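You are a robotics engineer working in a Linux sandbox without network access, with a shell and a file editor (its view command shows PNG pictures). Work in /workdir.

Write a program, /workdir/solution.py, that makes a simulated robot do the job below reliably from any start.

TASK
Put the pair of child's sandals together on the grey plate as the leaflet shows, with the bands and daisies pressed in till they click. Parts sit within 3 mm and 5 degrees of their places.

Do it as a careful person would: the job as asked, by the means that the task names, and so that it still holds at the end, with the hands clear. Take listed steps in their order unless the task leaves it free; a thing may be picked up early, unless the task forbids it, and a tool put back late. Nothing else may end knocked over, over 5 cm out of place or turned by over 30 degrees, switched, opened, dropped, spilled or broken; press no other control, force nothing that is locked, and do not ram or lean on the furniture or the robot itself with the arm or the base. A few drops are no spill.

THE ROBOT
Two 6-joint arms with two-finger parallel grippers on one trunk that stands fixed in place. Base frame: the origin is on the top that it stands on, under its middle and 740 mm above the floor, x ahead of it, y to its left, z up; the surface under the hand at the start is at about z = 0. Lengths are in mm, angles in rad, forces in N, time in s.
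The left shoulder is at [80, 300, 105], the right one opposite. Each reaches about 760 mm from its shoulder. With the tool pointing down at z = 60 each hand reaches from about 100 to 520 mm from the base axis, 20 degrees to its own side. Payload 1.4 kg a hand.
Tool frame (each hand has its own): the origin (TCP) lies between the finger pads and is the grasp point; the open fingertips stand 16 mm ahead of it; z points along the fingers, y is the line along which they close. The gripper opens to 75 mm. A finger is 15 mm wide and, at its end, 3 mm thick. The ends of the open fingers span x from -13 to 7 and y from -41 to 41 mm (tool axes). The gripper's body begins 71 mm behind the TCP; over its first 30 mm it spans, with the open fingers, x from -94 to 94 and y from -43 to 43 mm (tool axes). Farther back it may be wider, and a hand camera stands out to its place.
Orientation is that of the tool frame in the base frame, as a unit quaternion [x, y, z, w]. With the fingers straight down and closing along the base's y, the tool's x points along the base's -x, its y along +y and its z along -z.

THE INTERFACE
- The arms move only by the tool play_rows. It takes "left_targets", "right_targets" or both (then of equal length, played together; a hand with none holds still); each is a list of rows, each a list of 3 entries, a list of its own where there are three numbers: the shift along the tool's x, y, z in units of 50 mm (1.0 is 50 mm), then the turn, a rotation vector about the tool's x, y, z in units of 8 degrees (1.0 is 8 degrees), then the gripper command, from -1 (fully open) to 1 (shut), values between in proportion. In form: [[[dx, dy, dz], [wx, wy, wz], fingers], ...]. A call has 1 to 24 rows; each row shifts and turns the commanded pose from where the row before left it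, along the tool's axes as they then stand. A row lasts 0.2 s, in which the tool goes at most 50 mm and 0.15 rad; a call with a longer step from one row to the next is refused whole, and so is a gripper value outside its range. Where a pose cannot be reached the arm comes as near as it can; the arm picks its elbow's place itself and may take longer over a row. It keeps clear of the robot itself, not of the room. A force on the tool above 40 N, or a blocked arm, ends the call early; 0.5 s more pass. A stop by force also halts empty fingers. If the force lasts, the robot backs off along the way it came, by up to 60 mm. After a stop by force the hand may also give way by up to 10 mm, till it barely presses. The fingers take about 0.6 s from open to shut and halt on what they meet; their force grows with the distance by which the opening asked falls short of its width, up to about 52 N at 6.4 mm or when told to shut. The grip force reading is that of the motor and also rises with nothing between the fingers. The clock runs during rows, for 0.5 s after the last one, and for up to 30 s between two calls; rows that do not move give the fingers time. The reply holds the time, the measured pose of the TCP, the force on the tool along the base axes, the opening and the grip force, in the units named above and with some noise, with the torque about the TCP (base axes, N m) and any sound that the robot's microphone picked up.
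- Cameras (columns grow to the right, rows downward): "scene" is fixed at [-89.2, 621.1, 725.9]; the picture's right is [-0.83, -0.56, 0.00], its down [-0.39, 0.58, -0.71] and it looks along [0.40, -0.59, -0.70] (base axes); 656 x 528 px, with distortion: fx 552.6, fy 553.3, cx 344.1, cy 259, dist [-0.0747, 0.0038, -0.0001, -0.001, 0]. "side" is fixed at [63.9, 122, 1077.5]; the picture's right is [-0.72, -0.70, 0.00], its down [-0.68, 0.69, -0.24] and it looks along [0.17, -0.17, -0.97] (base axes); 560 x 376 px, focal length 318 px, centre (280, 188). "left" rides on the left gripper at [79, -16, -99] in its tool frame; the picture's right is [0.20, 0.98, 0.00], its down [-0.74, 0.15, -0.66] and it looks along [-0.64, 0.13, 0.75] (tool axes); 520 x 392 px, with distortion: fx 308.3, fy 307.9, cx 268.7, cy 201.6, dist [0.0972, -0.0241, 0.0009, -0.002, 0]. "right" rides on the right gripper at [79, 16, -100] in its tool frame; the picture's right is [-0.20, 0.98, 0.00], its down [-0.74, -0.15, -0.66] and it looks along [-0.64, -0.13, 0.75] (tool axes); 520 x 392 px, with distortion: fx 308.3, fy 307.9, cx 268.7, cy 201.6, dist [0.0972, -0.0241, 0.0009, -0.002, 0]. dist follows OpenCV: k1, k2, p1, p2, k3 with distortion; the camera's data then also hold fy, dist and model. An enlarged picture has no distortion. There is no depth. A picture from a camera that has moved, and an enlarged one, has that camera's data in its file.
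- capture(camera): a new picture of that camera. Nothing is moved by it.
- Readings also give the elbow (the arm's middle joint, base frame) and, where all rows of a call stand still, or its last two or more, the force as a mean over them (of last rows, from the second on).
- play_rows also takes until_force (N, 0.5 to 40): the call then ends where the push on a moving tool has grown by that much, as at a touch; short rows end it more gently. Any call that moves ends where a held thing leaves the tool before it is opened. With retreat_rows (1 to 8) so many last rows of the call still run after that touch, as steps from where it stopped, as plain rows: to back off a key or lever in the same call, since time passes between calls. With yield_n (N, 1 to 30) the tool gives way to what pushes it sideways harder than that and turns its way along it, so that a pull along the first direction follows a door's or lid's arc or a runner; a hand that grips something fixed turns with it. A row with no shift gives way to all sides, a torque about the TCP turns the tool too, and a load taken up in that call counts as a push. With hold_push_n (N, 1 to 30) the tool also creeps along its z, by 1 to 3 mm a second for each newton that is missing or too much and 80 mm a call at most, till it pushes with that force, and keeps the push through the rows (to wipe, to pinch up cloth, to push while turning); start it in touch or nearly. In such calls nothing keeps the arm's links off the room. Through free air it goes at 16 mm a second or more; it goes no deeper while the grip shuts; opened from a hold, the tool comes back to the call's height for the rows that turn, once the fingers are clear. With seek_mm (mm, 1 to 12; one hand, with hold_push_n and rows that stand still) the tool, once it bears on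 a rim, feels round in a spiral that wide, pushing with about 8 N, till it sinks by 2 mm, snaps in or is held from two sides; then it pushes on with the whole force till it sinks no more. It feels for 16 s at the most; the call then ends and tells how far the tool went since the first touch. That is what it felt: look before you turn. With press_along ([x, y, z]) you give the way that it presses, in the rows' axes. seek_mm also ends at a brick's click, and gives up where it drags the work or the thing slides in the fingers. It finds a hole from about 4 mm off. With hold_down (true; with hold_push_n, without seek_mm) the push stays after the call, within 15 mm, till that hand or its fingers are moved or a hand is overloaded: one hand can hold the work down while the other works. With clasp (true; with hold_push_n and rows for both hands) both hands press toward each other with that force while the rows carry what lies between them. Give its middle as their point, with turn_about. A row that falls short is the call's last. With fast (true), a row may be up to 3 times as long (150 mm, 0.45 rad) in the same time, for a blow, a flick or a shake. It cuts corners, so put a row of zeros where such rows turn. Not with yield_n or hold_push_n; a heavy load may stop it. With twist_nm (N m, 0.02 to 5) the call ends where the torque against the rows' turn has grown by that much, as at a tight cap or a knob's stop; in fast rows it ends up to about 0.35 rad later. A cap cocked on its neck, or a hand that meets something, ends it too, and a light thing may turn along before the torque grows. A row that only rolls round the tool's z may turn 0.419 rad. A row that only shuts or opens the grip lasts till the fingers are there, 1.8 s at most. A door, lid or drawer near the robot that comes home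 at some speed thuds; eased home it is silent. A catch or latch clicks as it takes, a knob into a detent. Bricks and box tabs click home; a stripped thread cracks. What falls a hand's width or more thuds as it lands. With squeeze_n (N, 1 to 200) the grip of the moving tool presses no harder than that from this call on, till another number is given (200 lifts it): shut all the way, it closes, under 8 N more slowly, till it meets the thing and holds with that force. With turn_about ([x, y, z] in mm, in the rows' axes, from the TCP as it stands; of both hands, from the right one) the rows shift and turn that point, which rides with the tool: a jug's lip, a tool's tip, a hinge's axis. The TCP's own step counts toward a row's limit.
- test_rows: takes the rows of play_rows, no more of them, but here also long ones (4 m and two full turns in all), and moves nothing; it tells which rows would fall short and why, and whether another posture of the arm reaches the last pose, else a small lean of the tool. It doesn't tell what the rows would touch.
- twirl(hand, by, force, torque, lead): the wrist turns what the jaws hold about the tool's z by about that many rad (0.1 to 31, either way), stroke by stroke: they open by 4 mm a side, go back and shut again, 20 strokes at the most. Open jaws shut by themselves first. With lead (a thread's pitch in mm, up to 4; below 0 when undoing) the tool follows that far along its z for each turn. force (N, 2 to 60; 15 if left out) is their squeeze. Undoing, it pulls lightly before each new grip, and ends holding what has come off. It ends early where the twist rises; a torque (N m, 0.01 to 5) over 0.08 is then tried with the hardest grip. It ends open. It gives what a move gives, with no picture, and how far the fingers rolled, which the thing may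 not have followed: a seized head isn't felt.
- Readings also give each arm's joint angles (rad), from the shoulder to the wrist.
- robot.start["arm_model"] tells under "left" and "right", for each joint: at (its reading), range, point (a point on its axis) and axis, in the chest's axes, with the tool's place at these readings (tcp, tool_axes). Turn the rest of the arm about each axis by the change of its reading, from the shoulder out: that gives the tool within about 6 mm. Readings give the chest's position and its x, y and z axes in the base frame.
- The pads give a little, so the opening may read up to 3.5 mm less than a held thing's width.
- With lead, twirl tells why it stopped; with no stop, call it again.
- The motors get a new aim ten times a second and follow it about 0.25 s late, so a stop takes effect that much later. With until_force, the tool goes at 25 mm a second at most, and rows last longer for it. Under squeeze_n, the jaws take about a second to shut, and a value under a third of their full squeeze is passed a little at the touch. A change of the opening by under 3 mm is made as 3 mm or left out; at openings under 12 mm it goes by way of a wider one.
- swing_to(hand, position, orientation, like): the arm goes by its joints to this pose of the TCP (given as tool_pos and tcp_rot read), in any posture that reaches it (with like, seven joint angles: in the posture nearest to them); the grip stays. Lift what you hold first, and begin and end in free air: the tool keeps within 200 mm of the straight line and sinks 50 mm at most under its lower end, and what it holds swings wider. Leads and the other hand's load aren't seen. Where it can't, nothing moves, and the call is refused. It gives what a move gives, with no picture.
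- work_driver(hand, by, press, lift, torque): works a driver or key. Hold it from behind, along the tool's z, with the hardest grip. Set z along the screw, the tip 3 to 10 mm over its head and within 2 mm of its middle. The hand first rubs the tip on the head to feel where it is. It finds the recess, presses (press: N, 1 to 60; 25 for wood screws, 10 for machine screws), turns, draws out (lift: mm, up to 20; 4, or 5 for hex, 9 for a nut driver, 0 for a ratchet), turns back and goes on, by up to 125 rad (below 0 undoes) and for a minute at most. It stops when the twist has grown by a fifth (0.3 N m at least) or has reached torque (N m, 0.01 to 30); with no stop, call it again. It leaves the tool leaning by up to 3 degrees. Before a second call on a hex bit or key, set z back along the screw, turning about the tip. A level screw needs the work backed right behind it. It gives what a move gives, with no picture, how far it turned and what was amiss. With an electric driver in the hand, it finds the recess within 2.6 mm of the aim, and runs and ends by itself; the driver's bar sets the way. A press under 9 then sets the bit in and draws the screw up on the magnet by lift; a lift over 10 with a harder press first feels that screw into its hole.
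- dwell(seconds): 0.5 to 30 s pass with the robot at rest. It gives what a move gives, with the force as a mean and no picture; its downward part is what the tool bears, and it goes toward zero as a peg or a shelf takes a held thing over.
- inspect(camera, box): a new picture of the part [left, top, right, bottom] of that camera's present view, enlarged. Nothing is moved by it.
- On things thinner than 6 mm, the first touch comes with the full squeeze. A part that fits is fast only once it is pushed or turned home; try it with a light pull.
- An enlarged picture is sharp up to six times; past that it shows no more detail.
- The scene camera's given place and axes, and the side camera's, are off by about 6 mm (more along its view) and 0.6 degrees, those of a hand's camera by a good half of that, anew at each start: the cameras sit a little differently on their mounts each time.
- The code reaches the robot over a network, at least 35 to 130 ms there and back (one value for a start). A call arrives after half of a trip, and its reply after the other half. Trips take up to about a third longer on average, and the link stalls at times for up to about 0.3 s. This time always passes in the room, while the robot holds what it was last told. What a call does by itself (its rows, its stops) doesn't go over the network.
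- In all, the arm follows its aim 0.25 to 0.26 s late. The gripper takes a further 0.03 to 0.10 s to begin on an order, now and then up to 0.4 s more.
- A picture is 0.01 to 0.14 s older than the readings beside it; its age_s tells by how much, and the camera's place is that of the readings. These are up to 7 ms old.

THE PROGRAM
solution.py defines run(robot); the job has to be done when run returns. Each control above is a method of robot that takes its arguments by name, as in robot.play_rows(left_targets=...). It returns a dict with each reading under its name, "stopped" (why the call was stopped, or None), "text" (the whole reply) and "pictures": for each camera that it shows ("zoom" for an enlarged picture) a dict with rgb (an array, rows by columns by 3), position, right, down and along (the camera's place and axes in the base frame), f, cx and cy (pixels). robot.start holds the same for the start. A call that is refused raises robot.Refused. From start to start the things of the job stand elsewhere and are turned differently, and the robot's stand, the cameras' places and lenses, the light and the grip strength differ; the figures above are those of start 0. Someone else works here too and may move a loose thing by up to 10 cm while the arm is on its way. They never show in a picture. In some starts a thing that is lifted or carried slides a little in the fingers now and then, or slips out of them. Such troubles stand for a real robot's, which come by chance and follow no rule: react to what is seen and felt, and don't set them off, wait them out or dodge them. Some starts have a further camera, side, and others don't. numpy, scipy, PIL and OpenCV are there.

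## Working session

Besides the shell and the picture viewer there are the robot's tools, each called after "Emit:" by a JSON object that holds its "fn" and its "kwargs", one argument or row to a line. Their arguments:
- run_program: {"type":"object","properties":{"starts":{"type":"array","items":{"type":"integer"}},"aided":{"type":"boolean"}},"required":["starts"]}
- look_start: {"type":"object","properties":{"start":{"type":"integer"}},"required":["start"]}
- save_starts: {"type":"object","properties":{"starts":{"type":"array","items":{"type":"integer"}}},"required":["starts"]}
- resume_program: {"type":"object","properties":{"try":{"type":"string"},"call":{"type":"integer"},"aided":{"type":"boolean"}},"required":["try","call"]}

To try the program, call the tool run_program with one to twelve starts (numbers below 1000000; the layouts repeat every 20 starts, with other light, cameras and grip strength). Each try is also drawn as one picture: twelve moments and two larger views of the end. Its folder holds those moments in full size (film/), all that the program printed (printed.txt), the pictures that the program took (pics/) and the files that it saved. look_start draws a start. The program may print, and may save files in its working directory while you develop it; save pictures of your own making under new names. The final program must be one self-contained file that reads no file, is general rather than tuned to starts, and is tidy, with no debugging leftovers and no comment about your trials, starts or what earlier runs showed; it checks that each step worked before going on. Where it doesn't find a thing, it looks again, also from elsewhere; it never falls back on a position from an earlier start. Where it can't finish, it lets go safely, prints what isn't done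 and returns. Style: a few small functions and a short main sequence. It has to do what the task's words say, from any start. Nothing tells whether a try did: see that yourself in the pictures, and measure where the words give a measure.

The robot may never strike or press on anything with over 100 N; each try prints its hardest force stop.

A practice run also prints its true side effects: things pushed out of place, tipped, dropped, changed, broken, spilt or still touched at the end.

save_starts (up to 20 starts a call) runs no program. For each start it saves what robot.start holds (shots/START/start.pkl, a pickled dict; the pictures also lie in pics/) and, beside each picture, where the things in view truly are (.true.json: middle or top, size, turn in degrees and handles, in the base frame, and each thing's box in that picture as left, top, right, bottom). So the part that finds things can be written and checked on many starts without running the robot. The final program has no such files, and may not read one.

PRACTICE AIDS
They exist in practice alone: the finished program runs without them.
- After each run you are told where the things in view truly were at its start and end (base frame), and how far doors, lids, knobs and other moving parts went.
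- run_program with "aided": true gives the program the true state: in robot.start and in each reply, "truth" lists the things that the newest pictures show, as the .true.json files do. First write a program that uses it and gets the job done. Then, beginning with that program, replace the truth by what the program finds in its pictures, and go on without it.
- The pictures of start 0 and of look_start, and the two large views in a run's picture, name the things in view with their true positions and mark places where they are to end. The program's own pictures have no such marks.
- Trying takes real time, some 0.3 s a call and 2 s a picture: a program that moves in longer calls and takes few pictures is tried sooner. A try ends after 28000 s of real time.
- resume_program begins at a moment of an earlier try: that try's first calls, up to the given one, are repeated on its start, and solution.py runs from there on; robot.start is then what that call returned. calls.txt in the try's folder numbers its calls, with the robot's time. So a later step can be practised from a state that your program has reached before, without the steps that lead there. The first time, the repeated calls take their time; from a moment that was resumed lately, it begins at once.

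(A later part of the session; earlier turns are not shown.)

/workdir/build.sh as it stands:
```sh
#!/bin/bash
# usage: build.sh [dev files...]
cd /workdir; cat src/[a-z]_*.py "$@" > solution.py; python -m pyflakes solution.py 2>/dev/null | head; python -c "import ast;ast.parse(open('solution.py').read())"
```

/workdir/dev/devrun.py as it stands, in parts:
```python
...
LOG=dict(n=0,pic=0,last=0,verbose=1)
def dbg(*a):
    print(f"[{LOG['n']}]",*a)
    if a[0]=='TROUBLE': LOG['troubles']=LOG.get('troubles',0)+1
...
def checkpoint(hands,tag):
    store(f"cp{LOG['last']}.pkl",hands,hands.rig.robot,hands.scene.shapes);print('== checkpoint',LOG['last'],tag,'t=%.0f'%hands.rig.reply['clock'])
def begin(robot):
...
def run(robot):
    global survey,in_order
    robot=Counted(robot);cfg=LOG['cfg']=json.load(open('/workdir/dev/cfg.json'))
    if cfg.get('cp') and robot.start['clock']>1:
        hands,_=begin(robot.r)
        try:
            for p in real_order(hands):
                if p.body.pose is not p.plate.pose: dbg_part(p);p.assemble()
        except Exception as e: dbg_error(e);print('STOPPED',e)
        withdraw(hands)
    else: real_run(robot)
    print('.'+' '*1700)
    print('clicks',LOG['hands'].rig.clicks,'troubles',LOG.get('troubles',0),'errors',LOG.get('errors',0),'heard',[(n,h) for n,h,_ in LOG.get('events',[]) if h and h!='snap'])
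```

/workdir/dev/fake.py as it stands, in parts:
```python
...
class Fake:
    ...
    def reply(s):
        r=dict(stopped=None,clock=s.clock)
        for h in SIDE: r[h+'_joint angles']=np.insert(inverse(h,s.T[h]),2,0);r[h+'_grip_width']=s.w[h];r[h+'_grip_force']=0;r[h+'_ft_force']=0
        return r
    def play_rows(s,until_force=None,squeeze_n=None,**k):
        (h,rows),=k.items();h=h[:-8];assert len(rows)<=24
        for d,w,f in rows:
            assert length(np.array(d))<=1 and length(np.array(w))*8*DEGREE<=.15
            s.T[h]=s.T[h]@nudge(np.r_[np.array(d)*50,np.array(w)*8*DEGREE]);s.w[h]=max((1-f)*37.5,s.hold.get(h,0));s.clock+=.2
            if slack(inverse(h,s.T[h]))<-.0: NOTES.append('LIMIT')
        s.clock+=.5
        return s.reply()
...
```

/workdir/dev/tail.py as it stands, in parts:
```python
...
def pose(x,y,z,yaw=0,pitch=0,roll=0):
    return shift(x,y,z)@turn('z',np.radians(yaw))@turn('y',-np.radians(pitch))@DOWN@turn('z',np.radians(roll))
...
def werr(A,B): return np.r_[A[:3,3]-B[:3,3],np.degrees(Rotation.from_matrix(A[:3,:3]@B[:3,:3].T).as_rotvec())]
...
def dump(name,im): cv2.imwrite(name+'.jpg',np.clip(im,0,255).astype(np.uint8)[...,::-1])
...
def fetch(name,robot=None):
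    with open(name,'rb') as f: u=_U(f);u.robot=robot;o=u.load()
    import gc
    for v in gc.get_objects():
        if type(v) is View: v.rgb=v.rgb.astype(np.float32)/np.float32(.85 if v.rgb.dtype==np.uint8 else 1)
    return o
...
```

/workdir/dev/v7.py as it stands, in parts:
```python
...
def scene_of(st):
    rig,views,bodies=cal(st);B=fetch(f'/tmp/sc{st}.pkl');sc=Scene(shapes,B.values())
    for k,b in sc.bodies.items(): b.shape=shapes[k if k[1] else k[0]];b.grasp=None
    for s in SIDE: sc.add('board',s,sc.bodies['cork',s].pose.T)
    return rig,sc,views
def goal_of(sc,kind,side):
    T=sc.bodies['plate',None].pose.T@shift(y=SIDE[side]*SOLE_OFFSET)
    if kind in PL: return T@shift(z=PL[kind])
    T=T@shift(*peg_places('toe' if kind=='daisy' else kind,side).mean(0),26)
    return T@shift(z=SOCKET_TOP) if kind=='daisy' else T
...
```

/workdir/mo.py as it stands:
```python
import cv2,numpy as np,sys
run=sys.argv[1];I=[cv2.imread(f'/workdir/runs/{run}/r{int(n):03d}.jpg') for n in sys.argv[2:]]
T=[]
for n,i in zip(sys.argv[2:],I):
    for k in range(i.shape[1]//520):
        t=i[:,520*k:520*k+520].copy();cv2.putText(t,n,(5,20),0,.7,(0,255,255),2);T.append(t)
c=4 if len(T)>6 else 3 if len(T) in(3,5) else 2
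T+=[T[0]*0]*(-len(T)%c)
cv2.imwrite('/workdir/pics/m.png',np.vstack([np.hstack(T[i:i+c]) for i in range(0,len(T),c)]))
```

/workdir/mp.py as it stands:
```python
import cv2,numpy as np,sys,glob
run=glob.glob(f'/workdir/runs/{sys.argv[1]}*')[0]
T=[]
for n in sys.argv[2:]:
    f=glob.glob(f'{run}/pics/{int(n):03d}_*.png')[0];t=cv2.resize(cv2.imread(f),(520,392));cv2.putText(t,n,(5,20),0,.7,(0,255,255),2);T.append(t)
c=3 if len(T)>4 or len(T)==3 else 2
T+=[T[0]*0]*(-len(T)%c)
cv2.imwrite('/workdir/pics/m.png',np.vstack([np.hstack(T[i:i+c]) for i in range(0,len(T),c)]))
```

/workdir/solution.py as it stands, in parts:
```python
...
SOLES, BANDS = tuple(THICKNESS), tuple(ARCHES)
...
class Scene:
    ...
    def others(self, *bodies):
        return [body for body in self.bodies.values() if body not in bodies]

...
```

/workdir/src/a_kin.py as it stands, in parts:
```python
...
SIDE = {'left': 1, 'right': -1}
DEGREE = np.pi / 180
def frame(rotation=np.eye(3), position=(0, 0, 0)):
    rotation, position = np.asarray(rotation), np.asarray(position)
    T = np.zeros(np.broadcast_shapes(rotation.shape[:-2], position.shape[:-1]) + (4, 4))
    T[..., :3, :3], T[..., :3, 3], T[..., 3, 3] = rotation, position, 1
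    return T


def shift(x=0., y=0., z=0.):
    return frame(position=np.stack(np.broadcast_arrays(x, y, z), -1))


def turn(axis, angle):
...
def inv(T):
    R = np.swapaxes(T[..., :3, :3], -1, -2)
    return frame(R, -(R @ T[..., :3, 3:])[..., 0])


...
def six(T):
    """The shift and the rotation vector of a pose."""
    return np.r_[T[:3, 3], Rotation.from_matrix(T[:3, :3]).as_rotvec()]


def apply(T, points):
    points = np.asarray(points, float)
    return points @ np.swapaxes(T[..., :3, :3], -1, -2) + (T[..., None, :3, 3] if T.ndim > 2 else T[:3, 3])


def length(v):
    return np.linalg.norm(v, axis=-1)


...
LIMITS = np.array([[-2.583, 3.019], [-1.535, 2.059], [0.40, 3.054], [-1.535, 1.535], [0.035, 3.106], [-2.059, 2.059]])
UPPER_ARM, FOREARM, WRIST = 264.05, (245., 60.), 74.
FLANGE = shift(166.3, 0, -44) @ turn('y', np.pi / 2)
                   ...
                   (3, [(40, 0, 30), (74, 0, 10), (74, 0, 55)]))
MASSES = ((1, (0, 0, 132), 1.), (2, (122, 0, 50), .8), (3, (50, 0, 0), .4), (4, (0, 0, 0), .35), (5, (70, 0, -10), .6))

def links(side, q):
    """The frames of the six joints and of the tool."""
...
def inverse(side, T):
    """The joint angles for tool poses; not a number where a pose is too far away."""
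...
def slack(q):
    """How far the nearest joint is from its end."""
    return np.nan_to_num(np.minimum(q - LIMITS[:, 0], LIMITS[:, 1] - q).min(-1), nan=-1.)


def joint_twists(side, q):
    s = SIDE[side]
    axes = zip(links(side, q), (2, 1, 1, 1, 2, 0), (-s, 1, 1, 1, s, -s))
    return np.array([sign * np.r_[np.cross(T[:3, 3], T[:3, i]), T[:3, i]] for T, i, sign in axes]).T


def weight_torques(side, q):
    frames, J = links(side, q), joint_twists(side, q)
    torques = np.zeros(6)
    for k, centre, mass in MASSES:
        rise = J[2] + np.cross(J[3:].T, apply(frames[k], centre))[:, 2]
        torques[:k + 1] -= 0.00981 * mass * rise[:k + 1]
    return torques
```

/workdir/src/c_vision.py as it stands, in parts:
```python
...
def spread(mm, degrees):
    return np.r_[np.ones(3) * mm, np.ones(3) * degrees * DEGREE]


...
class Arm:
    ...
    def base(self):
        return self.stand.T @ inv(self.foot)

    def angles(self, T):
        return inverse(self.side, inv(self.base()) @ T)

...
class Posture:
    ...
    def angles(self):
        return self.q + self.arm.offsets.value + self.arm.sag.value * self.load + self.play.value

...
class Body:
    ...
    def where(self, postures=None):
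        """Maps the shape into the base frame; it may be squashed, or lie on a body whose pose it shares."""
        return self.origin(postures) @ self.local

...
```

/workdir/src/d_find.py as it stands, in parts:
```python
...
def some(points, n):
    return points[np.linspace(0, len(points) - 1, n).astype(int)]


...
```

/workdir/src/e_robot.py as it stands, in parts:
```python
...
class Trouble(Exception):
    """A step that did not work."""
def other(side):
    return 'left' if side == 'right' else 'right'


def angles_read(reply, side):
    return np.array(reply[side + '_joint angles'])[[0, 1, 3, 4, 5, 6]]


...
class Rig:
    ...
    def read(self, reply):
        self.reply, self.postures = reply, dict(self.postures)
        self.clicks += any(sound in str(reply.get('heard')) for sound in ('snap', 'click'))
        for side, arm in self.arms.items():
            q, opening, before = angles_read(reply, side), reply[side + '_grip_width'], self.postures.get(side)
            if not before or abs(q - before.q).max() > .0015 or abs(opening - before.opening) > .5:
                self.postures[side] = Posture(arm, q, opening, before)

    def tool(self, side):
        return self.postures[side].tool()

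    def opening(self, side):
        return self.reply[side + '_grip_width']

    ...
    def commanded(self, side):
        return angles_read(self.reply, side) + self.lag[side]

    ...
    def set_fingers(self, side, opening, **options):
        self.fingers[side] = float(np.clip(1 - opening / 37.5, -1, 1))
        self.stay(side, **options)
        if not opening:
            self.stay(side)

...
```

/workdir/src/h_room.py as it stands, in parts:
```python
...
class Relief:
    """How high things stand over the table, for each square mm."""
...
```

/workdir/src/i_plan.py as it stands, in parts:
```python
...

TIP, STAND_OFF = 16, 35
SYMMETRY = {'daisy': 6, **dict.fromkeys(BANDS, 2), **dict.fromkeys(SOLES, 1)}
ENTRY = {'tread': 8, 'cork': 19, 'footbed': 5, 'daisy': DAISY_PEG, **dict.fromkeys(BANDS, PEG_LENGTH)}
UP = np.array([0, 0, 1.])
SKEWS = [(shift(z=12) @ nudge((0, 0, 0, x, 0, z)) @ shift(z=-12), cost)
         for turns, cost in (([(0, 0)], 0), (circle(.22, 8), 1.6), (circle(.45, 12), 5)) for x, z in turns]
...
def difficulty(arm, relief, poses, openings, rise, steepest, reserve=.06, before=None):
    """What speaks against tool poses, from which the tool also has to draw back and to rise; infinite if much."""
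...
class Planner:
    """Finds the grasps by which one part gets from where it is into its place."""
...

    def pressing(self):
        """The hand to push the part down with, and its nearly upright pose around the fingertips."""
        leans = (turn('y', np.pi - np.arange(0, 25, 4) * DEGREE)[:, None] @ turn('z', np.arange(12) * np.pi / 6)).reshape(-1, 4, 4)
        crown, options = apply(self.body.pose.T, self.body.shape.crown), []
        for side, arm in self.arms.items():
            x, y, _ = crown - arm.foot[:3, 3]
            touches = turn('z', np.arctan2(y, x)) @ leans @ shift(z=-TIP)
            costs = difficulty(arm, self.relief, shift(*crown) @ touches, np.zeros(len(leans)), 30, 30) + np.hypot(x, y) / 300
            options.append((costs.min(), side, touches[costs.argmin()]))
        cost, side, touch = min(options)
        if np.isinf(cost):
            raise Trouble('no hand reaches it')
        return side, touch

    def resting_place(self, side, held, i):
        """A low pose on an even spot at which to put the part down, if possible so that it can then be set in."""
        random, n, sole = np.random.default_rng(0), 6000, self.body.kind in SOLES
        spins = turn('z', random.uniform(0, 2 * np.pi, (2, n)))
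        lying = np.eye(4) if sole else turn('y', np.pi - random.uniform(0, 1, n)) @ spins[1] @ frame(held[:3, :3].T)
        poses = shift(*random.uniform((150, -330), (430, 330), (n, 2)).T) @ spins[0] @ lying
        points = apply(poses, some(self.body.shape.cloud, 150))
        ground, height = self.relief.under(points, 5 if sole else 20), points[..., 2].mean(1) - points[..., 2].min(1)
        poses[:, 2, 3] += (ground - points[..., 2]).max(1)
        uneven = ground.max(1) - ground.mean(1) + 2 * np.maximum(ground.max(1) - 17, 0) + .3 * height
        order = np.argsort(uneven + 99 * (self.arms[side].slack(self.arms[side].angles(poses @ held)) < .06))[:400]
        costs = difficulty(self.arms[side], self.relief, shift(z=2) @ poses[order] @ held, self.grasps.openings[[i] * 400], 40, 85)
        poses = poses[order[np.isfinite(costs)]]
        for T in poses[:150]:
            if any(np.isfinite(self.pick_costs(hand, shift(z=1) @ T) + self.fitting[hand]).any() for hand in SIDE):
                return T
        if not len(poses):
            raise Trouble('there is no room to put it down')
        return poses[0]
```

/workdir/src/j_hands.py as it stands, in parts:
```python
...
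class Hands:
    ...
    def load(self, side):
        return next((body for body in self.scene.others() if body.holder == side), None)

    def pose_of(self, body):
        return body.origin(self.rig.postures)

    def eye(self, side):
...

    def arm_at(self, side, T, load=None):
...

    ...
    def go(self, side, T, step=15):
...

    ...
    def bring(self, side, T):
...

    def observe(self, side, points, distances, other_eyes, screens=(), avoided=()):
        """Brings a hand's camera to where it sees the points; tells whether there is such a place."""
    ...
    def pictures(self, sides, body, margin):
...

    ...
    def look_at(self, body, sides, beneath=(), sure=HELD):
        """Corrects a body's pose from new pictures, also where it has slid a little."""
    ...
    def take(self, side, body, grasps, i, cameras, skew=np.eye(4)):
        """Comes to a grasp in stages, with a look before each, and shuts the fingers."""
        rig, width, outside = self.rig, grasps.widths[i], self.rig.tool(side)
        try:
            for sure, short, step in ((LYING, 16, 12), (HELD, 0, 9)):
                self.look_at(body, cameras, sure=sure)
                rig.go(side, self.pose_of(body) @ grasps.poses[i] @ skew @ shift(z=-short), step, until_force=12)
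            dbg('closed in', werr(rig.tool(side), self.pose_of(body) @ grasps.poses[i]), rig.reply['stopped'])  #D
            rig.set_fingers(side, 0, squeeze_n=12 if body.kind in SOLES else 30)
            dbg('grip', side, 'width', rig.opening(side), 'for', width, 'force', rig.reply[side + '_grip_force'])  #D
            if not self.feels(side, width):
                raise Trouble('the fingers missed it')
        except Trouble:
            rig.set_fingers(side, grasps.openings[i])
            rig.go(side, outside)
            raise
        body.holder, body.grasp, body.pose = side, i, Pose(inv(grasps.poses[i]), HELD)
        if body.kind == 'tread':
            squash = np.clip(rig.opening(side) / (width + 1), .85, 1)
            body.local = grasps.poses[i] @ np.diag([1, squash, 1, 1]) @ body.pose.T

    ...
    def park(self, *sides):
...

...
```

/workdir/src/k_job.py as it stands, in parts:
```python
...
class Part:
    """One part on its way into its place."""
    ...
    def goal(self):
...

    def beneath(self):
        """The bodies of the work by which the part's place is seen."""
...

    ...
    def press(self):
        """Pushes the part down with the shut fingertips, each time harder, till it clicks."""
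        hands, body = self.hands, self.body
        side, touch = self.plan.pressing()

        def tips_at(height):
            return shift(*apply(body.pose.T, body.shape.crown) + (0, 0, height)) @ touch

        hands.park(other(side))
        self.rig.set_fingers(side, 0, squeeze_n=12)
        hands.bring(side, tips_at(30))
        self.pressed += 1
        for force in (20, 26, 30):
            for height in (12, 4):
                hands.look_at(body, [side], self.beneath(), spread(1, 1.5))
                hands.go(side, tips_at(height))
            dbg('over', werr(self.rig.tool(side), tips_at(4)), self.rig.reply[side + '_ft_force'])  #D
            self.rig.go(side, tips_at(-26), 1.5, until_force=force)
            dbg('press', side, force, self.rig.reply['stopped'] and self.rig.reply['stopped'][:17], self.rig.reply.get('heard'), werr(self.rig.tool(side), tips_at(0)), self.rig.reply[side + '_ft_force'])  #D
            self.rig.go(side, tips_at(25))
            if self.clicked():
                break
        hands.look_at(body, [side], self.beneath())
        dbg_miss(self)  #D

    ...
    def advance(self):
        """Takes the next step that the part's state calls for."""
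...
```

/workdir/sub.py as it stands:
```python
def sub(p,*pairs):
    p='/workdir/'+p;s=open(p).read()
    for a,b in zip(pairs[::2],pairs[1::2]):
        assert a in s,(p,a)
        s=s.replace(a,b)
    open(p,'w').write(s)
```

```bash
cd /workdir; cat > dev/exp1.py <<'E'

def run(robot):
    hands,cfg=begin(robot);rig=hands.rig;LOG['hands']=hands;LOG['cfg']=cfg
    p=Part(hands,'instep','left');p.clicks_before=rig.clicks
    for _ in range(5):
        p.advance()
        if not p.body.holder: break
    checkpoint(hands,'let go')
    body=p.body;p.plan=Planner(rig,body,p.goal(),Relief(p.scene.others(body)))
    side,touch=p.plan.pressing();print('touch',side,touch.round(2))
    tips=lambda h:shift(*apply(body.pose.T,body.shape.crown)+(0,0,h))@touch
    hands.park(other(side));rig.set_fingers(side,0,squeeze_n=12);hands.bring(side,tips(30))
    pts=apply(body.pose.T,some(body.shape.cloud,60));low=hands.arm_at(side,tips(0))
    print(hands.observe(other(side),pts,(180,320),[hands.eye(side)],[low]))
    for h in (12,4): hands.look_at(body,[side],p.beneath(),spread(1,1.5));hands.go(side,tips(h))
    D=[]
    def down(n,tag):
        for k in range(n):
            C=links(side,rig.commanded(side))[-1] if k==0 else C
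            N=shift(z=-5)@C;m=six(inv(C)@N);C=N
            rig.read(rig.robot.play_rows(**{side+'_targets':[[list(m[:3]/100),[0,0,0],1.]]*2+[[[0,0,0],[0,0,0],1.]]*3}))
            r=rig.reply;D.append((tag,side,inverse(side,C),angles_read(r,side),r[side+'_ft_force'],r[side+'_ft_torque']))
            print(tag,k,(D[-1][2]-D[-1][3])*1000,r[side+'_ft_force'],werr(links(side,D[-1][3])[-1],C))
            if tag=='band': hands.pictures([other(side)],body,25)
        rig.lag[side]=np.zeros(6);rig.go(side,shift(z=35)@rig.tool(side))
    down(5,'band');hands.park(other(side))
    fb=hands.scene.bodies['footbed','right'].where();spot=apply(fb,(0,0,5));x,y,_=spot-rig.arms[side].foot[:3,3]
    for lean,roll in ((0,0),(12,0),(0,90),(0,-90),(24,0)):
        T=shift(*spot)@turn('z',np.arctan2(y,x))@turn('y',np.pi-lean*DEGREE)@turn('z',roll*DEGREE)@shift(z=-TIP)
        try: hands.bring(side,shift(z=40)@T);hands.go(side,shift(z=3)@T);down(5,f'{lean},{roll}')
        except Trouble as e: print(e)
    pickle.dump(D,open('D.pk','wb'))
E
echo '{"cp":["038_start10",406]}' > dev/cfg.json; ./build.sh dev/tail.py dev/devrun.py dev/exp1.py
```

```text
(no output)
```

Emit:
{"fn": "resume_program", "kwargs": {
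  "try": "runs/038_start10",
  "call": 406
}}

```text
start 10: the program ran to its end; ended at 646 s after 151 calls; force stops 3, the hardest at 45 N; side effects: none; picture: runs/039_start10/film.png
truly, at the start (base frame, mm): sandal assembly plate middle [330.0, -75.0, 8.0], turned -90.0 degrees; left sandal tread middle [275.0, 54.0, 26.0], turned 42.0 degrees; left cork platform middle [323.0, 207.0, 23.0], turned 0.0 degrees; left footbed middle [323.0, 307.0, 19.0], turned 0.0 degrees; right sandal tread middle [269.0, -236.0, 26.0], turned -179.0 degrees; right cork platform middle [317.0, -365.0, 23.0], turned 3.0 degrees; right footbed middle [322.0, -465.0, 19.0], turned 3.0 degrees; instep band middle [478.0, 372.0, 13.0], turned -114.0 degrees; middle band middle [501.0, 103.0, 32.0], turned 0.0 degrees; left toe band middle [546.0, 220.0, 25.0], turned 86.0 degrees; daisy stud middle [462.0, 93.0, 15.0], turned -29.0 degrees; instep band middle [553.0, -469.0, 8.0], turned -166.0 degrees; middle band middle [490.0, -252.0, 32.0], turned 3.0 degrees; right toe band middle [495.0, -362.0, 31.0], turned 3.0 degrees; daisy stud middle [453.0, -300.0, 17.0], turned -92.0 degrees; right sandal parts board middle [359.0, -363.0, 11.0], turned -87.0 degrees
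truly, at the end (base frame, mm): sandal assembly plate middle [330.0, -75.0, 8.0], turned -90.0 degrees; left sandal tread middle [330.0, -25.0, 21.0], turned 0.0 degrees; left cork platform middle [330.0, -25.0, 21.0], turned 0.0 degrees; left footbed middle [330.0, -25.0, 31.0], turned 0.0 degrees; right sandal tread middle [331.0, -123.0, 21.0], turned 0.0 degrees; right cork platform middle [331.0, -123.0, 21.0], turned -1.0 degrees; right footbed middle [331.0, -123.0, 31.0], turned -1.0 degrees; instep band middle [324.0, -21.0, 52.0], turned 0.0 degrees; middle band middle [501.0, 103.0, 32.0], turned 0.0 degrees; left toe band middle [548.0, 198.0, 13.0], turned -36.0 degrees; daisy stud middle [462.0, 93.0, 15.0], turned -29.0 degrees; instep band middle [553.0, -469.0, 8.0], turned -167.0 degrees; middle band middle [490.0, -252.0, 32.0], turned 3.0 degrees; right toe band middle [495.0, -362.0, 31.0], turned 3.0 degrees; daisy stud middle [453.0, -300.0, 17.0], turned -93.0 degrees; duster middle [264.0, 455.0, 19.0], its own corners [[333.0, 500.0, 1.0], [312.0, 426.0, 18.0], [174.0, 404.0, 1.0], [177.0, 486.0, 11.0]], 24% lying open
 -2.46  6.66 -0.36 -0.08  0.21]
0,0 2 [ -0.42  17.92  12.1  -38.23  -6.24   3.99] [0.9, 0.5, 24.1] [-3.06 -3.25  9.78 -0.55  0.21  0.27]
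0,0 3 [  0.58  22.21  17.93 -51.35  -6.24   3.99] [2.7, 2.1, 30.2] [-3.69 -4.04 12.88 -0.64  0.35  0.21]
0,0 4 [ -2.42  25.83  25.35 -63.39  -6.24   3.99] [4.9, 2.0, 36.7] [-4.37 -3.34 16.   -0.67  0.4   0.38]
12,0 0 [ -1.92   3.6    7.75 -17.74   5.58  -8.52] [1.0, -0.6, 13.5] [-2.45  0.71  2.98  0.14  0.52 -0.32]
12,0 1 [  4.08  15.22  12.4  -27.02   5.58  -8.52] [-1.2, 0.1, 22.7] [-1.46 -0.94  7.6   0.35  0.18 -0.66]
12,0 2 [  4.08  17.2   13.69 -39.28   5.58  -8.52] [-2.0, -1.0, 26.7] [-3.43 -2.18  8.52  0.08  0.62 -0.66]
12,0 3 [  2.08  21.53  21.62 -53.54   5.58  -8.52] [-2.8, -0.8, 33.4] [-4.19 -1.91 11.73  0.01  0.71 -0.55]
12,0 4 [  2.08  46.21  37.18 -68.78   5.58  -8.52] [-2.8, -1.7, 16.4] [-1.64 -0.29 22.8   0.79 -0.49 -0.54]
0,90 0 [  2.02   4.9    0.24 -13.1    5.09   6.17] [-1.1, -0.6, 5.0] [-2.75 -1.1   1.98  0.09  0.54  0.22]
0,90 1 [  4.02  10.49   8.63 -27.08  18.09   6.17] [1.7, -0.7, 15.0] [-3.6   0.19  6.35  0.76  0.85  0.07]
0,90 2 [  6.02  21.42   7.64 -35.02  21.09   6.17] [1.5, -3.1, 23.7] [-4.78 -0.5   9.64  0.97  0.82 -0.05]
0,90 3 [  6.02  24.69   9.28 -45.93  23.09   6.17] [1.6, -3.7, 27.1] [-6.49 -0.92 11.26  0.93  1.18 -0.06]
0,90 4 [  6.02  32.31  14.55 -57.82  23.09   6.17] [2.6, -5.4, 36.2] [-6.93 -1.12 14.88  0.95  1.13 -0.06]
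0,-90 0 [  0.77   3.54   7.15 -17.02  -8.17  -6.11] [-1.2, -0.7, 6.8] [-0.47 -2.45  3.31 -0.6  -0.03 -0.37]
0,-90 1 [ -2.23   7.19  16.5  -34.03 -13.17  -6.11] [-0.4, 2.4, 18.7] [-1.12 -2.82  7.   -0.97 -0.04 -0.19]
0,-90 2 [ -4.23  15.19  17.49 -46.01 -17.17  -6.11] [-2.3, 1.5, 26.2] [-2.52 -4.04  9.97 -1.26 -0.06 -0.06]
0,-90 3 [ -2.23  18.53  21.1  -56.97 -19.17  -6.11] [-4.2, 4.0, 30.0] [-2.81 -5.54 12.03 -1.49  0.04 -0.17]
0,-90 4 [ -6.23  38.22  38.35 -73.9  -25.17  -6.11] [-2.7, 0.7, 16.4] [-0.67 -3.38 22.26 -1.01 -1.06  0.07]
24,0 0 [ -1.56   8.59  10.87 -21.83  -5.19   4.55] [-2.6, -2.7, 18.3] [-0.69 -1.11  4.62 -0.38 -0.09  0.23]
24,0 1 [ -1.56  16.66   9.56 -26.59  -5.19   4.55] [-4.6, -3.2, 22.9] [-1.5  -1.63  6.4  -0.32 -0.18  0.23]
24,0 2 [ -3.56  28.14  11.91 -37.43  -7.19   2.55] [-5.8, -6.3, 31.0] [-2.51 -1.81  9.92 -0.29 -0.36  0.19]
24,0 3 [ -1.56  50.05  24.93 -56.35  -7.19   4.55] [-3.8, -3.2, 17.3] [-0.99 -1.7  19.12  0.17 -1.16  0.18]
24,0 4 [ -1.56  53.38  30.61 -70.36  -7.19   4.55] [-3.4, -3.3, 23.4] [-1.75 -2.18 20.99  0.01 -0.92  0.18]
```

```bash
cd /workdir; grep -E "^(band|touch|\[\[| \[|True)" runs/039_start10/printed.txt; ls runs/039_start10/pics | grep png | tail -6; python mp.py 039 $(ls runs/039_start10/pics | grep png | tail -5 | cut -d_ -f1); cat > dev/v23.py <<'E'
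from lib import *
D=pickle.load(open('/workdir/runs/039_start10/D.pk','rb'))
X=[];Y=[]
for tag,side,qc,q,F,M in D:
    T=links(side,q)[-1];F=np.array(F);M=np.array(M)*1000+np.cross(T[:3,3],F)
    tau=joint_twists(side,q).T@np.r_[F,M]/1000
    print(tag,tau.round(2),((q-qc)*1000).round(0),(tau/(q-qc)).round(0))
E
python dev/v23.py 2>&1 | grep -v -E "^(24|12)"
```

```text
touch right [[ 0.73 -0.67  0.09 -1.51]
 [-0.68 -0.73  0.1  -1.63]
 [ 0.   -0.14 -0.99 15.84]
 [ 0.    0.    0.    1.  ]]
True
band 0 [ 0.84  4.45 -2.37 -6.78 -4.79 -1.18] [-1.9, -1.7, 0.2] [-0.53 -2.51  1.01 -0.38 -0.05 -0.14]
band 1 [  2.84  10.09   2.34  -0.12 -16.79   3.82] [0.1, 0.1, 8.5] [ 3.45 -1.87  5.05 -0.04 -1.21 -0.05]
band 2 [  2.84  12.09   7.58  -0.37 -36.79   5.82] [-0.8, 0.4, 16.2] [ 6.89 -2.82  8.21 -0.44 -2.36 -0.08]
band 3 [  2.84  17.45  14.38  -3.53 -43.79   5.82] [-2.3, -0.4, 20.2] [ 8.51 -2.61 12.31 -0.27 -2.99 -0.14]
band 4 [  2.84  24.17  11.74  10.39 -64.79   8.82] [-2.8, -2.1, 22.3] [12.94 -2.51 15.57 -0.21 -4.57 -0.15]
530_zoom.png
534_zoom.png
537_zoom.png
539_zoom.png
541_zoom.png
543_zoom.png
band [-0.01  0.02  0.66  0.67  0.01  0.17] [-1. -4.  2.  7.  5.  1.] [ 11.  -4. 279.  98.   1. 147.]
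band [ 0.01 -3.03 -2.37 -0.23  0.31 -0.05] [ -3. -10.  -2.   0.  17.  -4.] [   -4.   301.  1012. -1857.    18.    13.]
band [ 0.31 -5.83 -4.45 -0.38  0.53 -0.04] [ -3. -12.  -8.   0.  37.  -6.] [ -107.   482.   586. -1034.    14.     8.]
band [ 0.56 -7.33 -5.24 -0.21  0.6  -0.07] [ -3. -17. -14.   4.  44.  -6.] [-197.  420.  364.  -60.   14.   11.]
band [ 0.19 -8.2  -5.54 -0.05  0.92  0.01] [ -3. -24. -12. -10.  65.  -9.] [-67. 339. 472.   5.  14.  -1.]
0,0 [ 0.01 -1.06 -0.46  0.4   0.06 -0.04] [ 2. -3. -4. 14.  6. -4.] [  4. 320. 110.  29.  10.  10.]
0,0 [ 0.1  -5.77 -5.02 -0.33  0.01 -0.01] [ -1. -13.  -8.  23.   6.  -4.] [-168.  446.  638.  -14.    2.    3.]
0,0 [-0.01 -7.44 -5.04  0.93  0.02 -0.01] [  0. -18. -12.  38.   6.  -4.] [-24. 415. 416.  24.   3.   3.]
0,0 [ 0.12 -9.35 -6.85  0.75 -0.01 -0.01] [ -1. -22. -18.  51.   6.  -4.] [-210.  421.  382.   15.   -1.    2.]
0,0 [ -0.3  -11.49  -8.69   0.6    0.18  -0.06] [  2. -26. -25.  63.   6.  -4.] [-123.  445.  343.    9.   29.   14.]
0,90 [ 0.09 -1.42 -0.73  0.39 -0.2  -0.13] [-2. -5. -0. 13. -5. -6.] [ -43.  290. 3002.   30.   40.   20.]
0,90 [-0.51 -4.58 -3.78 -0.07 -0.36  0.05] [ -4. -10.  -9.  27. -18.  -6.] [128. 437. 438.  -2.  20.  -8.]
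0,90 [-1.1  -7.09 -5.37  0.35 -0.37 -0.05] [ -6. -21.  -8.  35. -21.  -6.] [183. 331. 703.  10.  17.   9.]
0,90 [-1.35 -8.08 -6.05  0.45 -0.41  0.  ] [ -6. -25.  -9.  46. -23.  -6.] [225. 327. 652.  10.  18.  -1.]
0,90 [ -1.91 -10.8   -8.16   0.52  -0.47  -0.08] [ -6. -32. -15.  58. -23.  -6.] [318. 334. 561.   9.  21.  13.]
0,-90 [-0.04 -1.94 -1.09  0.46  0.18  0.12] [-1. -4. -7. 17.  8.  6.] [ 49. 548. 153.  27.  22.  20.]
0,-90 [ 0.74 -5.72 -4.65 -0.04  0.31 -0.03] [  2.  -7. -17.  34.  13.   6.] [334. 795. 282.  -1.  23.  -5.]
0,-90 [ 0.87 -7.81 -5.69  0.56  0.55  0.03] [  4. -15. -17.  46.  17.   6.] [205. 514. 325.  12.  32.   4.]
0,-90 [ 1.82 -8.94 -6.55  0.6   0.17  0.09] [  2. -19. -21.  57.  19.   6.] [816. 482. 310.  11.   9.  14.]
0,-90 [ 0.66 -4.89 -3.32  0.53  0.24  0.09] [  6. -38. -38.  74.  25.   6.] [106. 128.  87.   7.   9.  15.]
```

View /workdir/pics/m.png

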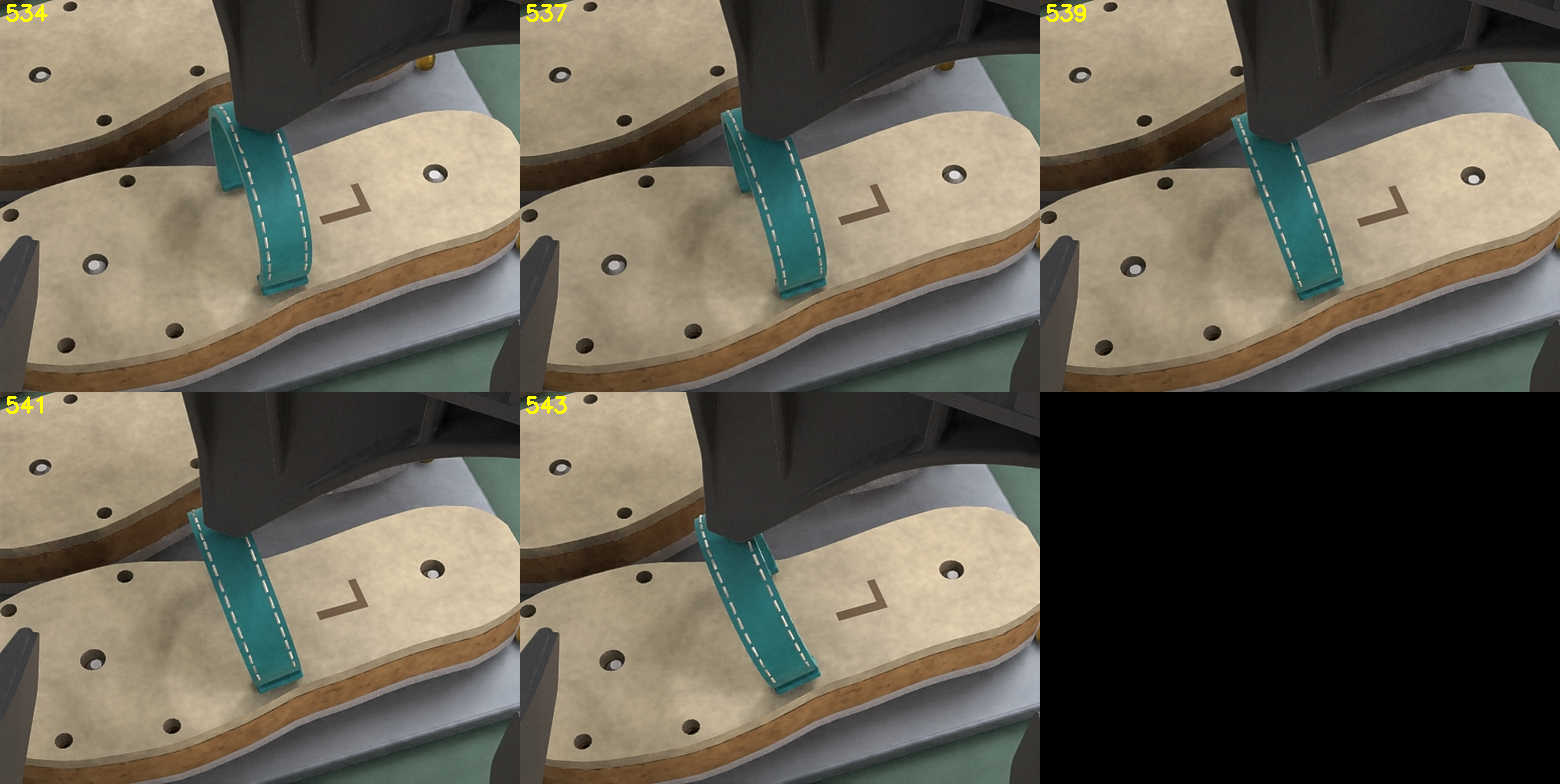

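```bash
cd /workdir; python - <<'E'
from sub import sub
s=open('src/i_plan.py').read()
a=s.index("    def pressing(self):");b=s.index("    def resting_place")
s=s[:a]+'''    def pressing(self):
        """The hand to push the part down with, and its pose around the crown.

        A loose band leans over if the soft wrist swerves. So the wrist belongs right over the fingertips,
        and these side by side across the band."""
        grid = itertools.product(range(-24, 25, 2), (0, -3, 3, -7, 7, -12, 12, -18, 18), range(0, 360, 30))
        sideways, forward, roll = np.array(list(grid)).T * DEGREE
        leans = frame(self.goals[0, :3, :3]) @ turn('y', forward) @ turn('x', np.pi + sideways) @ turn('z', roll)
        touches = leans @ shift(x=np.clip(50 * leans[:, 2, 0], -5, 5), z=-TIP)
        crown, options = apply(self.body.pose.T, self.body.shape.crown), []
        for side, arm in self.arms.items():
            poses = shift(*crown) @ touches
            wrists = (arm.base() @ links(side, np.nan_to_num(arm.angles(poses)))[3])[:, :2, 3]
            costs = difficulty(arm, self.relief, poses, np.full(len(poses), PARTED[self.body.kind]), 30, 35)
            costs += length(wrists - crown[:2]) / 15 + 8 * abs(forward) + 2 * abs(np.cos(roll))
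            options.append((costs.min() + length(crown - arm.foot[:3, 3]) / 300, side, touches[costs.argmin()]))
        cost, side, touch = min(options)
        if np.isinf(cost):
            raise Trouble('no hand reaches it')
        return side, touch

'''+s[b:]
s=s.replace("UP = np.array([0, 0, 1.])\n","PARTED = {'instep': 10, 'middle': 10, 'toe': 6, 'daisy': 0}\nUP = np.array([0, 0, 1.])\n",1)
open('src/i_plan.py','w').write(s)
sub('src/k_job.py',
'''"""Pushes the part down with the shut fingertips, each time harder, till it clicks."""''','''"""Pushes the part down with the fingertips till it clicks: each time harder, and against the way that it leaned."""''',
"self.rig.set_fingers(side, 0, squeeze_n=12)","self.rig.set_fingers(side, PARTED[body.kind], squeeze_n=12)",
"""        self.pressed += 1
        for force in (20, 26, 30):
""","""        self.pressed, against = self.pressed + 1, np.zeros(2)
        for force in (20, 22, 25, 28):
""",
"""            self.rig.go(side, tips_at(-26), 1.5, until_force=force)
""","""            self.rig.go(side, shift(*against) @ tips_at(-26), 1.5, until_force=force)
            against -= .8 * np.clip((self.rig.tool(side) - tips_at(0))[:2, 3], -8, 8)
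""",
"dbg('press', side, force,","dbg('press', side, touch[:3, 2], self.rig.opening(side), force,")
sub('src/j_hands.py',
"""                rig.go(side, self.pose_of(body) @ grasps.poses[i] @ skew @ shift(z=-short), step, until_force=12)
            dbg('closed in', werr(rig.tool(side), self.pose_of(body) @ grasps.poses[i]), rig.reply['stopped'])  #D
""","""                aim = self.pose_of(body) @ grasps.poses[i] @ skew @ shift(z=-short)
                stopped = rig.go(side, aim, step, until_force=12)
            for _ in range(2):
                if not stopped and body.kind not in SOLES and length((aim - rig.tool(side))[:3, 3]) > 1.3:
                    dbg('  closing', werr(rig.tool(side), aim))  #D
                    stopped = rig.go(side, aim, until_force=8)
            dbg('closed in', werr(rig.tool(side), aim), rig.reply['stopped'])  #D
""")
E
cd dev; cat > v24.py <<'E'
from v7 import *
for st in (10,12,17,0,15,13):
    rig,sc,views=scene_of(st);del views;out=[];t=time.time()
    for k,b in sc.bodies.items():
        b.local=np.eye(4)
        if k[0] in SOLES: b.pose.T=goal_of(sc,*k)
    for kind in BANDS+('daisy',):
      for s in SIDE:
        b=sc.bodies[kind,s];b.pose.T=goal_of(sc,kind,s);P=Planner(rig,b,b.pose.T,Relief(sc.others(b)));h,T=P.pressing();c=apply(b.pose.T,b.shape.crown);arm=rig.arms[h];q=arm.angles(shift(*c)@T)
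        L=inv(frame(b.pose.T[:3,:3]))@T;w=(arm.base()@links(h,q)[3])[:2,3]-c[:2]
        out.append(f"{kind[:2]}{h[0]} f{np.degrees(L[0,2]):.0f} s{np.degrees(L[1,2]):.0f} r{np.degrees(np.arccos(abs(L[0,1]))):.0f} w{w[0]:.0f},{w[1]:.0f} k{arm.slack(q):.2f}|")
    print(st,round(time.time()-t),*out)
E
python v24.py
```

```text
10 7 inr f-0 s12 r0 w-9,3 k0.31| inr f-0 s14 r0 w-9,-1 k0.38| mir f-0 s12 r0 w-8,4 k0.30| mir f-0 s14 r0 w-8,-0 k0.39| tor f-0 s14 r0 w-9,-3 k0.26| tor f-0 s14 r0 w-8,0 k0.34| dar f-0 s14 r0 w-9,-3 k0.23| dar f-0 s14 r0 w-8,0 k0.31|
12 7 inr f0 s12 r0 w-8,1 k0.39| inr f0 s12 r0 w-8,5 k0.44| mir f0 s12 r0 w-8,3 k0.39| mir f0 s12 r0 w-7,6 k0.46| tor f0 s12 r0 w-8,4 k0.32| tor f0 s12 r0 w-7,6 k0.42| dar f0 s12 r0 w-8,4 k0.29| dar f0 s12 r0 w-7,6 k0.39|
17 9 inl f0 s-12 rnan w-8,-3 k0.50| inl f0 s-12 rnan w-7,0 k0.57| mil f0 s-12 rnan w-7,-5 k0.57| mil f0 s-12 rnan w-8,-1 k0.61| tol f0 s-12 rnan w-7,-6 k0.58| tol f0 s-12 rnan w-8,-3 k0.59| dal f0 s-12 rnan w-7,-6 k0.55| dal f0 s-12 rnan w-8,-3 k0.56|
0 7 inl f-0 s-12 r0 w-8,-1 k0.35| inr f0 s12 r0 w-9,3 k0.45| mil f-0 s-12 r0 w-8,-2 k0.34| mir f0 s12 r0 w-8,4 k0.47| tor f0 s12 r0 w-9,2 k0.30| tor f0 s12 r0 w-8,5 k0.43| dar f0 s12 r0 w-9,2 k0.27| dar f0 s12 r0 w-8,5 k0.40|
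15 7 inl f0 s-14 rnan w-6,-1 k0.38| inl f0 s-12 rnan w-9,-4 k0.40| mil f0 s-14 rnan w-6,-2 k0.41| mil f0 s-12 rnan w-8,-5 k0.41| tol f0 s-14 rnan w-6,-2 k0.38| tol f0 s-14 rnan w-8,1 k0.38| dal f0 s-14 rnan w-6,-2 k0.35| dal f0 s-14 rnan w-8,1 k0.35|
13 9 inl f0 s-12 r0 w-9,-3 k0.45| inr f-0 s12 r0 w-8,-1 k0.48| mil f0 s-12 r0 w-9,-4 k0.48| mir f-0 s12 r0 w-8,1 k0.50| tol f0 s-12 r0 w-8,-5 k0.44| tor f-0 s12 r0 w-8,2 k0.46| dal f0 s-12 r0 w-8,-5 k0.41| dar f-0 s12 r0 w-8,2 k0.43|/workdir/dev/v24.py:11: RuntimeWarning: invalid value encountered in arccos
  out.append(f"{kind[:2]}{h[0]} f{np.degrees(L[0,2]):.0f} s{np.degrees(L[1,2]):.0f} r{np.degrees(np.arccos(abs(L[0,1]))):.0f} w{w[0]:.0f},{w[1]:.0f} k{arm.slack(q):.2f}|")
```

```bash
cd /workdir; python - <<'E'
from sub import sub
sub('src/a_kin.py',
"""MASSES = (""","""STIFFNESS, FLEX = np.array([250, 420, 400, 13, 14, 12]) * 1000, .3
MASSES = (""",
"""def weight_torques(side, q):""",'''def way_of_giving(side, q):
    """How the fingertips move for each mm by which a push from below lifts them."""
    J = joint_twists(side, q)
    moves = J[:3] + np.cross(J[3:].T, apply(links(side, q)[-1], (0, 0, TIP))).T
    x, y, z = moves @ (moves[2] / STIFFNESS)
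    return np.r_[np.clip(np.array([x, y]) / (z + FLEX), -.5, .5), 1]


def weight_torques(side, q):''',
"UPPER_ARM, FOREARM, WRIST = 264.05, (245., 60.), 74.","UPPER_ARM, FOREARM, WRIST, TIP = 264.05, (245., 60.), 74., 16.")
sub('src/i_plan.py',"TIP, STAND_OFF = 16, 35","STAND_OFF = 35")
sub('src/k_job.py',
"""        side, touch = self.plan.pressing()

        def tips_at(height):
            return shift(*apply(body.pose.T, body.shape.crown) + (0, 0, height)) @ touch
""","""        side, touch = self.plan.pressing()
        way = way_of_giving(side, self.rig.arms[side].angles(shift(*apply(body.pose.T, body.shape.crown)) @ touch))

        def tips_at(height):
            return shift(*apply(body.pose.T, body.shape.crown) + (height * way if height < 5 else height * UP)) @ touch
""",
"dbg('press', side, touch[:3, 2],","dbg('press', side, way,")
E
cat > dev/exp2.py <<'E'
E
echo '{"cp":["038_start10",406],"last":10}' > dev/cfg.json; ./build.sh dev/tail.py dev/devrun.py; sed -i "s/print('.'+' '\*1700)/print('.'+' '*1450)/" dev/devrun.py;  ./build.sh dev/tail.py dev/devrun.py
```

```text
(no output)
```

Emit:
{"fn": "resume_program", "kwargs": {
  "try": "runs/038_start10",
  "call": 406
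}}

```text
start 10: the program ran to its end; ended at 819 s after 312 calls; force stops 0; side effects: none; picture: runs/040_start10/film.png
truly, at the start (base frame, mm): sandal assembly plate middle [330.0, -75.0, 8.0], turned -90.0 degrees; left sandal tread middle [275.0, 54.0, 26.0], turned 42.0 degrees; left cork platform middle [323.0, 207.0, 23.0], turned 0.0 degrees; left footbed middle [323.0, 307.0, 19.0], turned 0.0 degrees; right sandal tread middle [269.0, -236.0, 26.0], turned -179.0 degrees; right cork platform middle [317.0, -365.0, 23.0], turned 3.0 degrees; right footbed middle [322.0, -465.0, 19.0], turned 3.0 degrees; instep band middle [478.0, 372.0, 13.0], turned -114.0 degrees; middle band middle [501.0, 103.0, 32.0], turned 0.0 degrees; left toe band middle [546.0, 220.0, 25.0], turned 86.0 degrees; daisy stud middle [462.0, 93.0, 15.0], turned -29.0 degrees; instep band middle [553.0, -469.0, 8.0], turned -166.0 degrees; middle band middle [490.0, -252.0, 32.0], turned 3.0 degrees; right toe band middle [495.0, -362.0, 31.0], turned 3.0 degrees; daisy stud middle [453.0, -300.0, 17.0], turned -92.0 degrees; right sandal parts board middle [359.0, -363.0, 11.0], turned -87.0 degrees
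truly, at the end (base frame, mm): sandal assembly plate middle [330.0, -75.0, 8.0], turned -90.0 degrees; left sandal tread middle [329.0, -25.0, 21.0], turned 0.0 degrees; left cork platform middle [330.0, -25.0, 21.0], turned 0.0 degrees; left footbed middle [329.0, -25.0, 31.0], turned 0.0 degrees; right sandal tread middle [330.0, -123.0, 21.0], turned 0.0 degrees; right cork platform middle [330.0, -123.0, 21.0], turned 0.0 degrees; right footbed middle [330.0, -123.0, 31.0], turned 0.0 degrees; instep band middle [323.0, -21.0, 51.0], turned 0.0 degrees; middle band middle [363.0, -24.0, 43.0], turned 1.0 degrees; left toe band middle [548.0, 198.0, 13.0], turned -36.0 degrees; daisy stud middle [462.0, 93.0, 15.0], turned -29.0 degrees; instep band middle [324.0, -126.0, 51.0], turned 179.0 degrees; middle band middle [364.0, -123.0, 43.0], turned 0.0 degrees; right toe band middle [495.0, -362.0, 31.0], turned 3.0 degrees; daisy stud middle [454.0, -300.0, 17.0], turned -93.0 degrees; duster middle [264.0, 455.0, 19.0], its own corners [[333.0, 500.0, 1.0], [312.0, 426.0, 18.0], [174.0, 404.0, 1.0], [177.0, 486.0, 11.0]], 24% lying open
 0.70/173 
[696]    miss [-0.1  0.2  1.8  0.3  0.4 -1.3] 1.0
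[701]  refine 51 middle 0.85/192 [1.0, -1.2, -1.7, 1.3, -0.8, 0.9] | footbed 0.79/122 [0.5, -0.7, 0.5, 0.1, 0.2, -0.2] | instep 0.72/182 
[701]    miss [ 0.4 -0.1 -0.2  1.4 -0.5 -0.2] 0.7
[703] way left 2
[706] way right 2
[707]  refine 52 middle 0.99/132 [0.2, 0.1, 0.3, 0.3, 0.1, -0.2] | footbed 0.96/81 [0.2, -0.7, -0.5, 0.2, -0.1, -0.3] | instep 0.88/107 
[710]  refine 53 middle 0.96/107 [-0.2, 0.2, 0.1, -0.5, 0.2, -0.1] | footbed 0.72/92 [-0.2, 0.6, -0.2, 0.1, 0.0, -0.0] | instep 0.86/110 
[712] over [-0.11 -1.53 -0.64  0.1  -0.04 -0.07] [1.4, 0.8, 1.9]
[713] HEARD snap
[713] press right [0.32 0.27 1.  ] 9.3 20 stopped in row 13 snap [-0.58  0.2  -1.15  0.79 -1.23  0.18] [-3.6, -2.6, 2.8]
[716]  refine 54 middle 0.99/134 [-0.1, -0.9, -0.5, -0.5, 0.1, -0.0] | footbed 0.98/81 [0.2, -0.1, 0.1, 0.1, 0.1, -0.1] | instep 0.83/101 
[716]    miss [ 0.5 -0.1  0.7  0.3 -0.2 -0.2] 0.6
== checkpoint 715 (10, 'toe', 'left') t=815
STOPPED enough
.                                                                                                                                                                                                                                                                                                                                                                                                                                                                                                                                                                                                                                                                                                                                                                                                                                                                                                                                                                                                                                                                                                                                                                                                                                                                                                                                                                                                                                                                                                          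
clicks 4 troubles 0 errors 0 heard []
```

```bash
cd /workdir; cat > pr.sh <<'E'
#!/bin/bash
for r in "$@"; do for d in runs/$r*; do echo == $d; grep -E "\] press|TROUBLE|Stopped|STOPPED|Error|HEARD [^s]|put down|skew \[[^0]|skew \[ *0\. +0\. +-?[1-9]" $d/printed.txt | cut -c1-190 | sed 's/stopped in row/row/'; done; done
E
chmod +x pr.sh; ./pr.sh 040; grep -E "clos" runs/040*/printed.txt
```

```text
== runs/040_start10
[489] press left [ 0.2  -0.26  1.  ] 10.8 20 row 15 snap [-0.11  0.71 -3.34 -1.25 -0.39  0.22] [-4.4, 4.1, 1.1]
[582] press right [0.34 0.32 1.  ] 10.2 20 row 13 snap [-0.43 -0.98 -3.09  0.52 -1.14  0.02] [-3.2, -2.2, 2.3]
[647] press left [ 0.23 -0.27  1.  ] 10.2 20 row 21 snap [-2.39  2.16 -3.05 -1.1  -1.08  0.09] [-4.4, 3.9, 1.5]
[713] press right [0.32 0.27 1.  ] 9.3 20 row 13 snap [-0.58  0.2  -1.15  0.79 -1.23  0.18] [-3.6, -2.6, 2.8]
STOPPED enough
[417]   closing [ 0.01  0.5   1.34  0.12 -0.06  0.02]
[419] closed in [ 0.22  0.03 -0.21 -0.03 -0.16  0.01] None
[437]   closing [-1.23  1.11  0.35  0.16  0.12  0.14]
[439] closed in [-0.05  0.61  0.96  0.18 -0.05 -0.  ] None
[503]   closing [-2.18  0.69 -0.99 -0.1   0.4   0.38]
[505]   closing [-1.34  0.68 -0.9  -0.06  0.04  0.13]
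[507] closed in [-0.46 -0.51 -0.8   0.01 -0.03 -0.13] None
[526]   closing [ 1.53 -0.49 -0.19 -0.09  0.17 -0.12]
[528]   closing [ 0.27 -0.83  1.21 -0.18 -0.13 -0.01]
[530] closed in [ 0.71  0.47  2.02 -0.45 -0.2   0.16] None
[596]   closing [ 0.6   0.57  3.74 -0.25  0.11 -0.08]
[598]   closing [ 0.17  1.05 -4.6   0.23  0.25  0.02]
[600] closed in [-0.51  1.1  -1.59  0.13  0.2   0.12] None
[661]   closing [ 1.59  1.81 -1.4   0.49  0.12  0.03]
[663]   closing [-0.03  0.06 -1.52  0.1   0.21 -0.07]
[665] closed in [-0.35 -0.2  -0.61 -0.04 -0.13 -0.07] None
```

```bash
cd /workdir; cat > dev/v25.py <<'E'
from lib import *
for n in (366,369,372):
    hands=fetch(f'/workdir/runs/038_start7/t{n}.pkl');r=hands.rig.reply
    print(r['left_joint angles'],r['left_tool_pos'],r['left_ft_force'],r['left_ft_torque'],r['left_grip_width'],r['text'][:400].split('\n')[0])
E
python dev/v25.py; grep -E "^\[(37[0-9]|38[0-9]|39[0-9])\]" runs/038_start7/printed.txt | cut -c1-200; python mo.py 038_start7 51 52 53 54
```

```text
[-0.283, 1.105, 0.0, 0.473, 1.276, 1.421, -0.588] [573.9, 448.7, 40.0] [7.2, 2.3, -0.7] [-0.04, 0.12, 0.01] 5.4 clock: 413.9
[-0.283, 1.14, 0.0, 0.414, 1.302, 1.421, -0.588] [575.9, 449.0, 37.1] [5.7, 1.2, -0.8] [-0.02, 0.03, -0.01] 5.4 clock: 416.7
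[-0.283, 1.157, 0.0, 0.417, 1.307, 1.421, -0.588] [572.7, 448.3, 26.9] [3.9, 1.3, -1.7] [-0.02, 0.0, 0.03] 5.4 clock: 419.2
[372] TROUBLE stopped in row 2 (left hand): the force on the tool passed its limit at 40 N (the readings are from after the stop); the commanded pose is now the measured one None
[380] way right 2
[382]  refine 53 instep 0.56/100 [0.2, -1.3, 3.9, 2.1, -1.4, 0.1]
[382] hand over [ 0.02 10.65 43.9 ] 16.0 [324.  18. 135.  12. -64.  73.]
[385] way right 2
[387] way left 2
[392]  refine 54 instep 0.92/178 [-0.1, -0.4, 0.4, 0.1, -0.0, 0.3]
[396]  refine 55 instep 0.88/159 [0.2, 0.7, -0.4, 0.0, -0.0, 0.2]
[398] closed in [-0.27 -0.63 -1.32 -0.1  -0.06 -0.04] None
```

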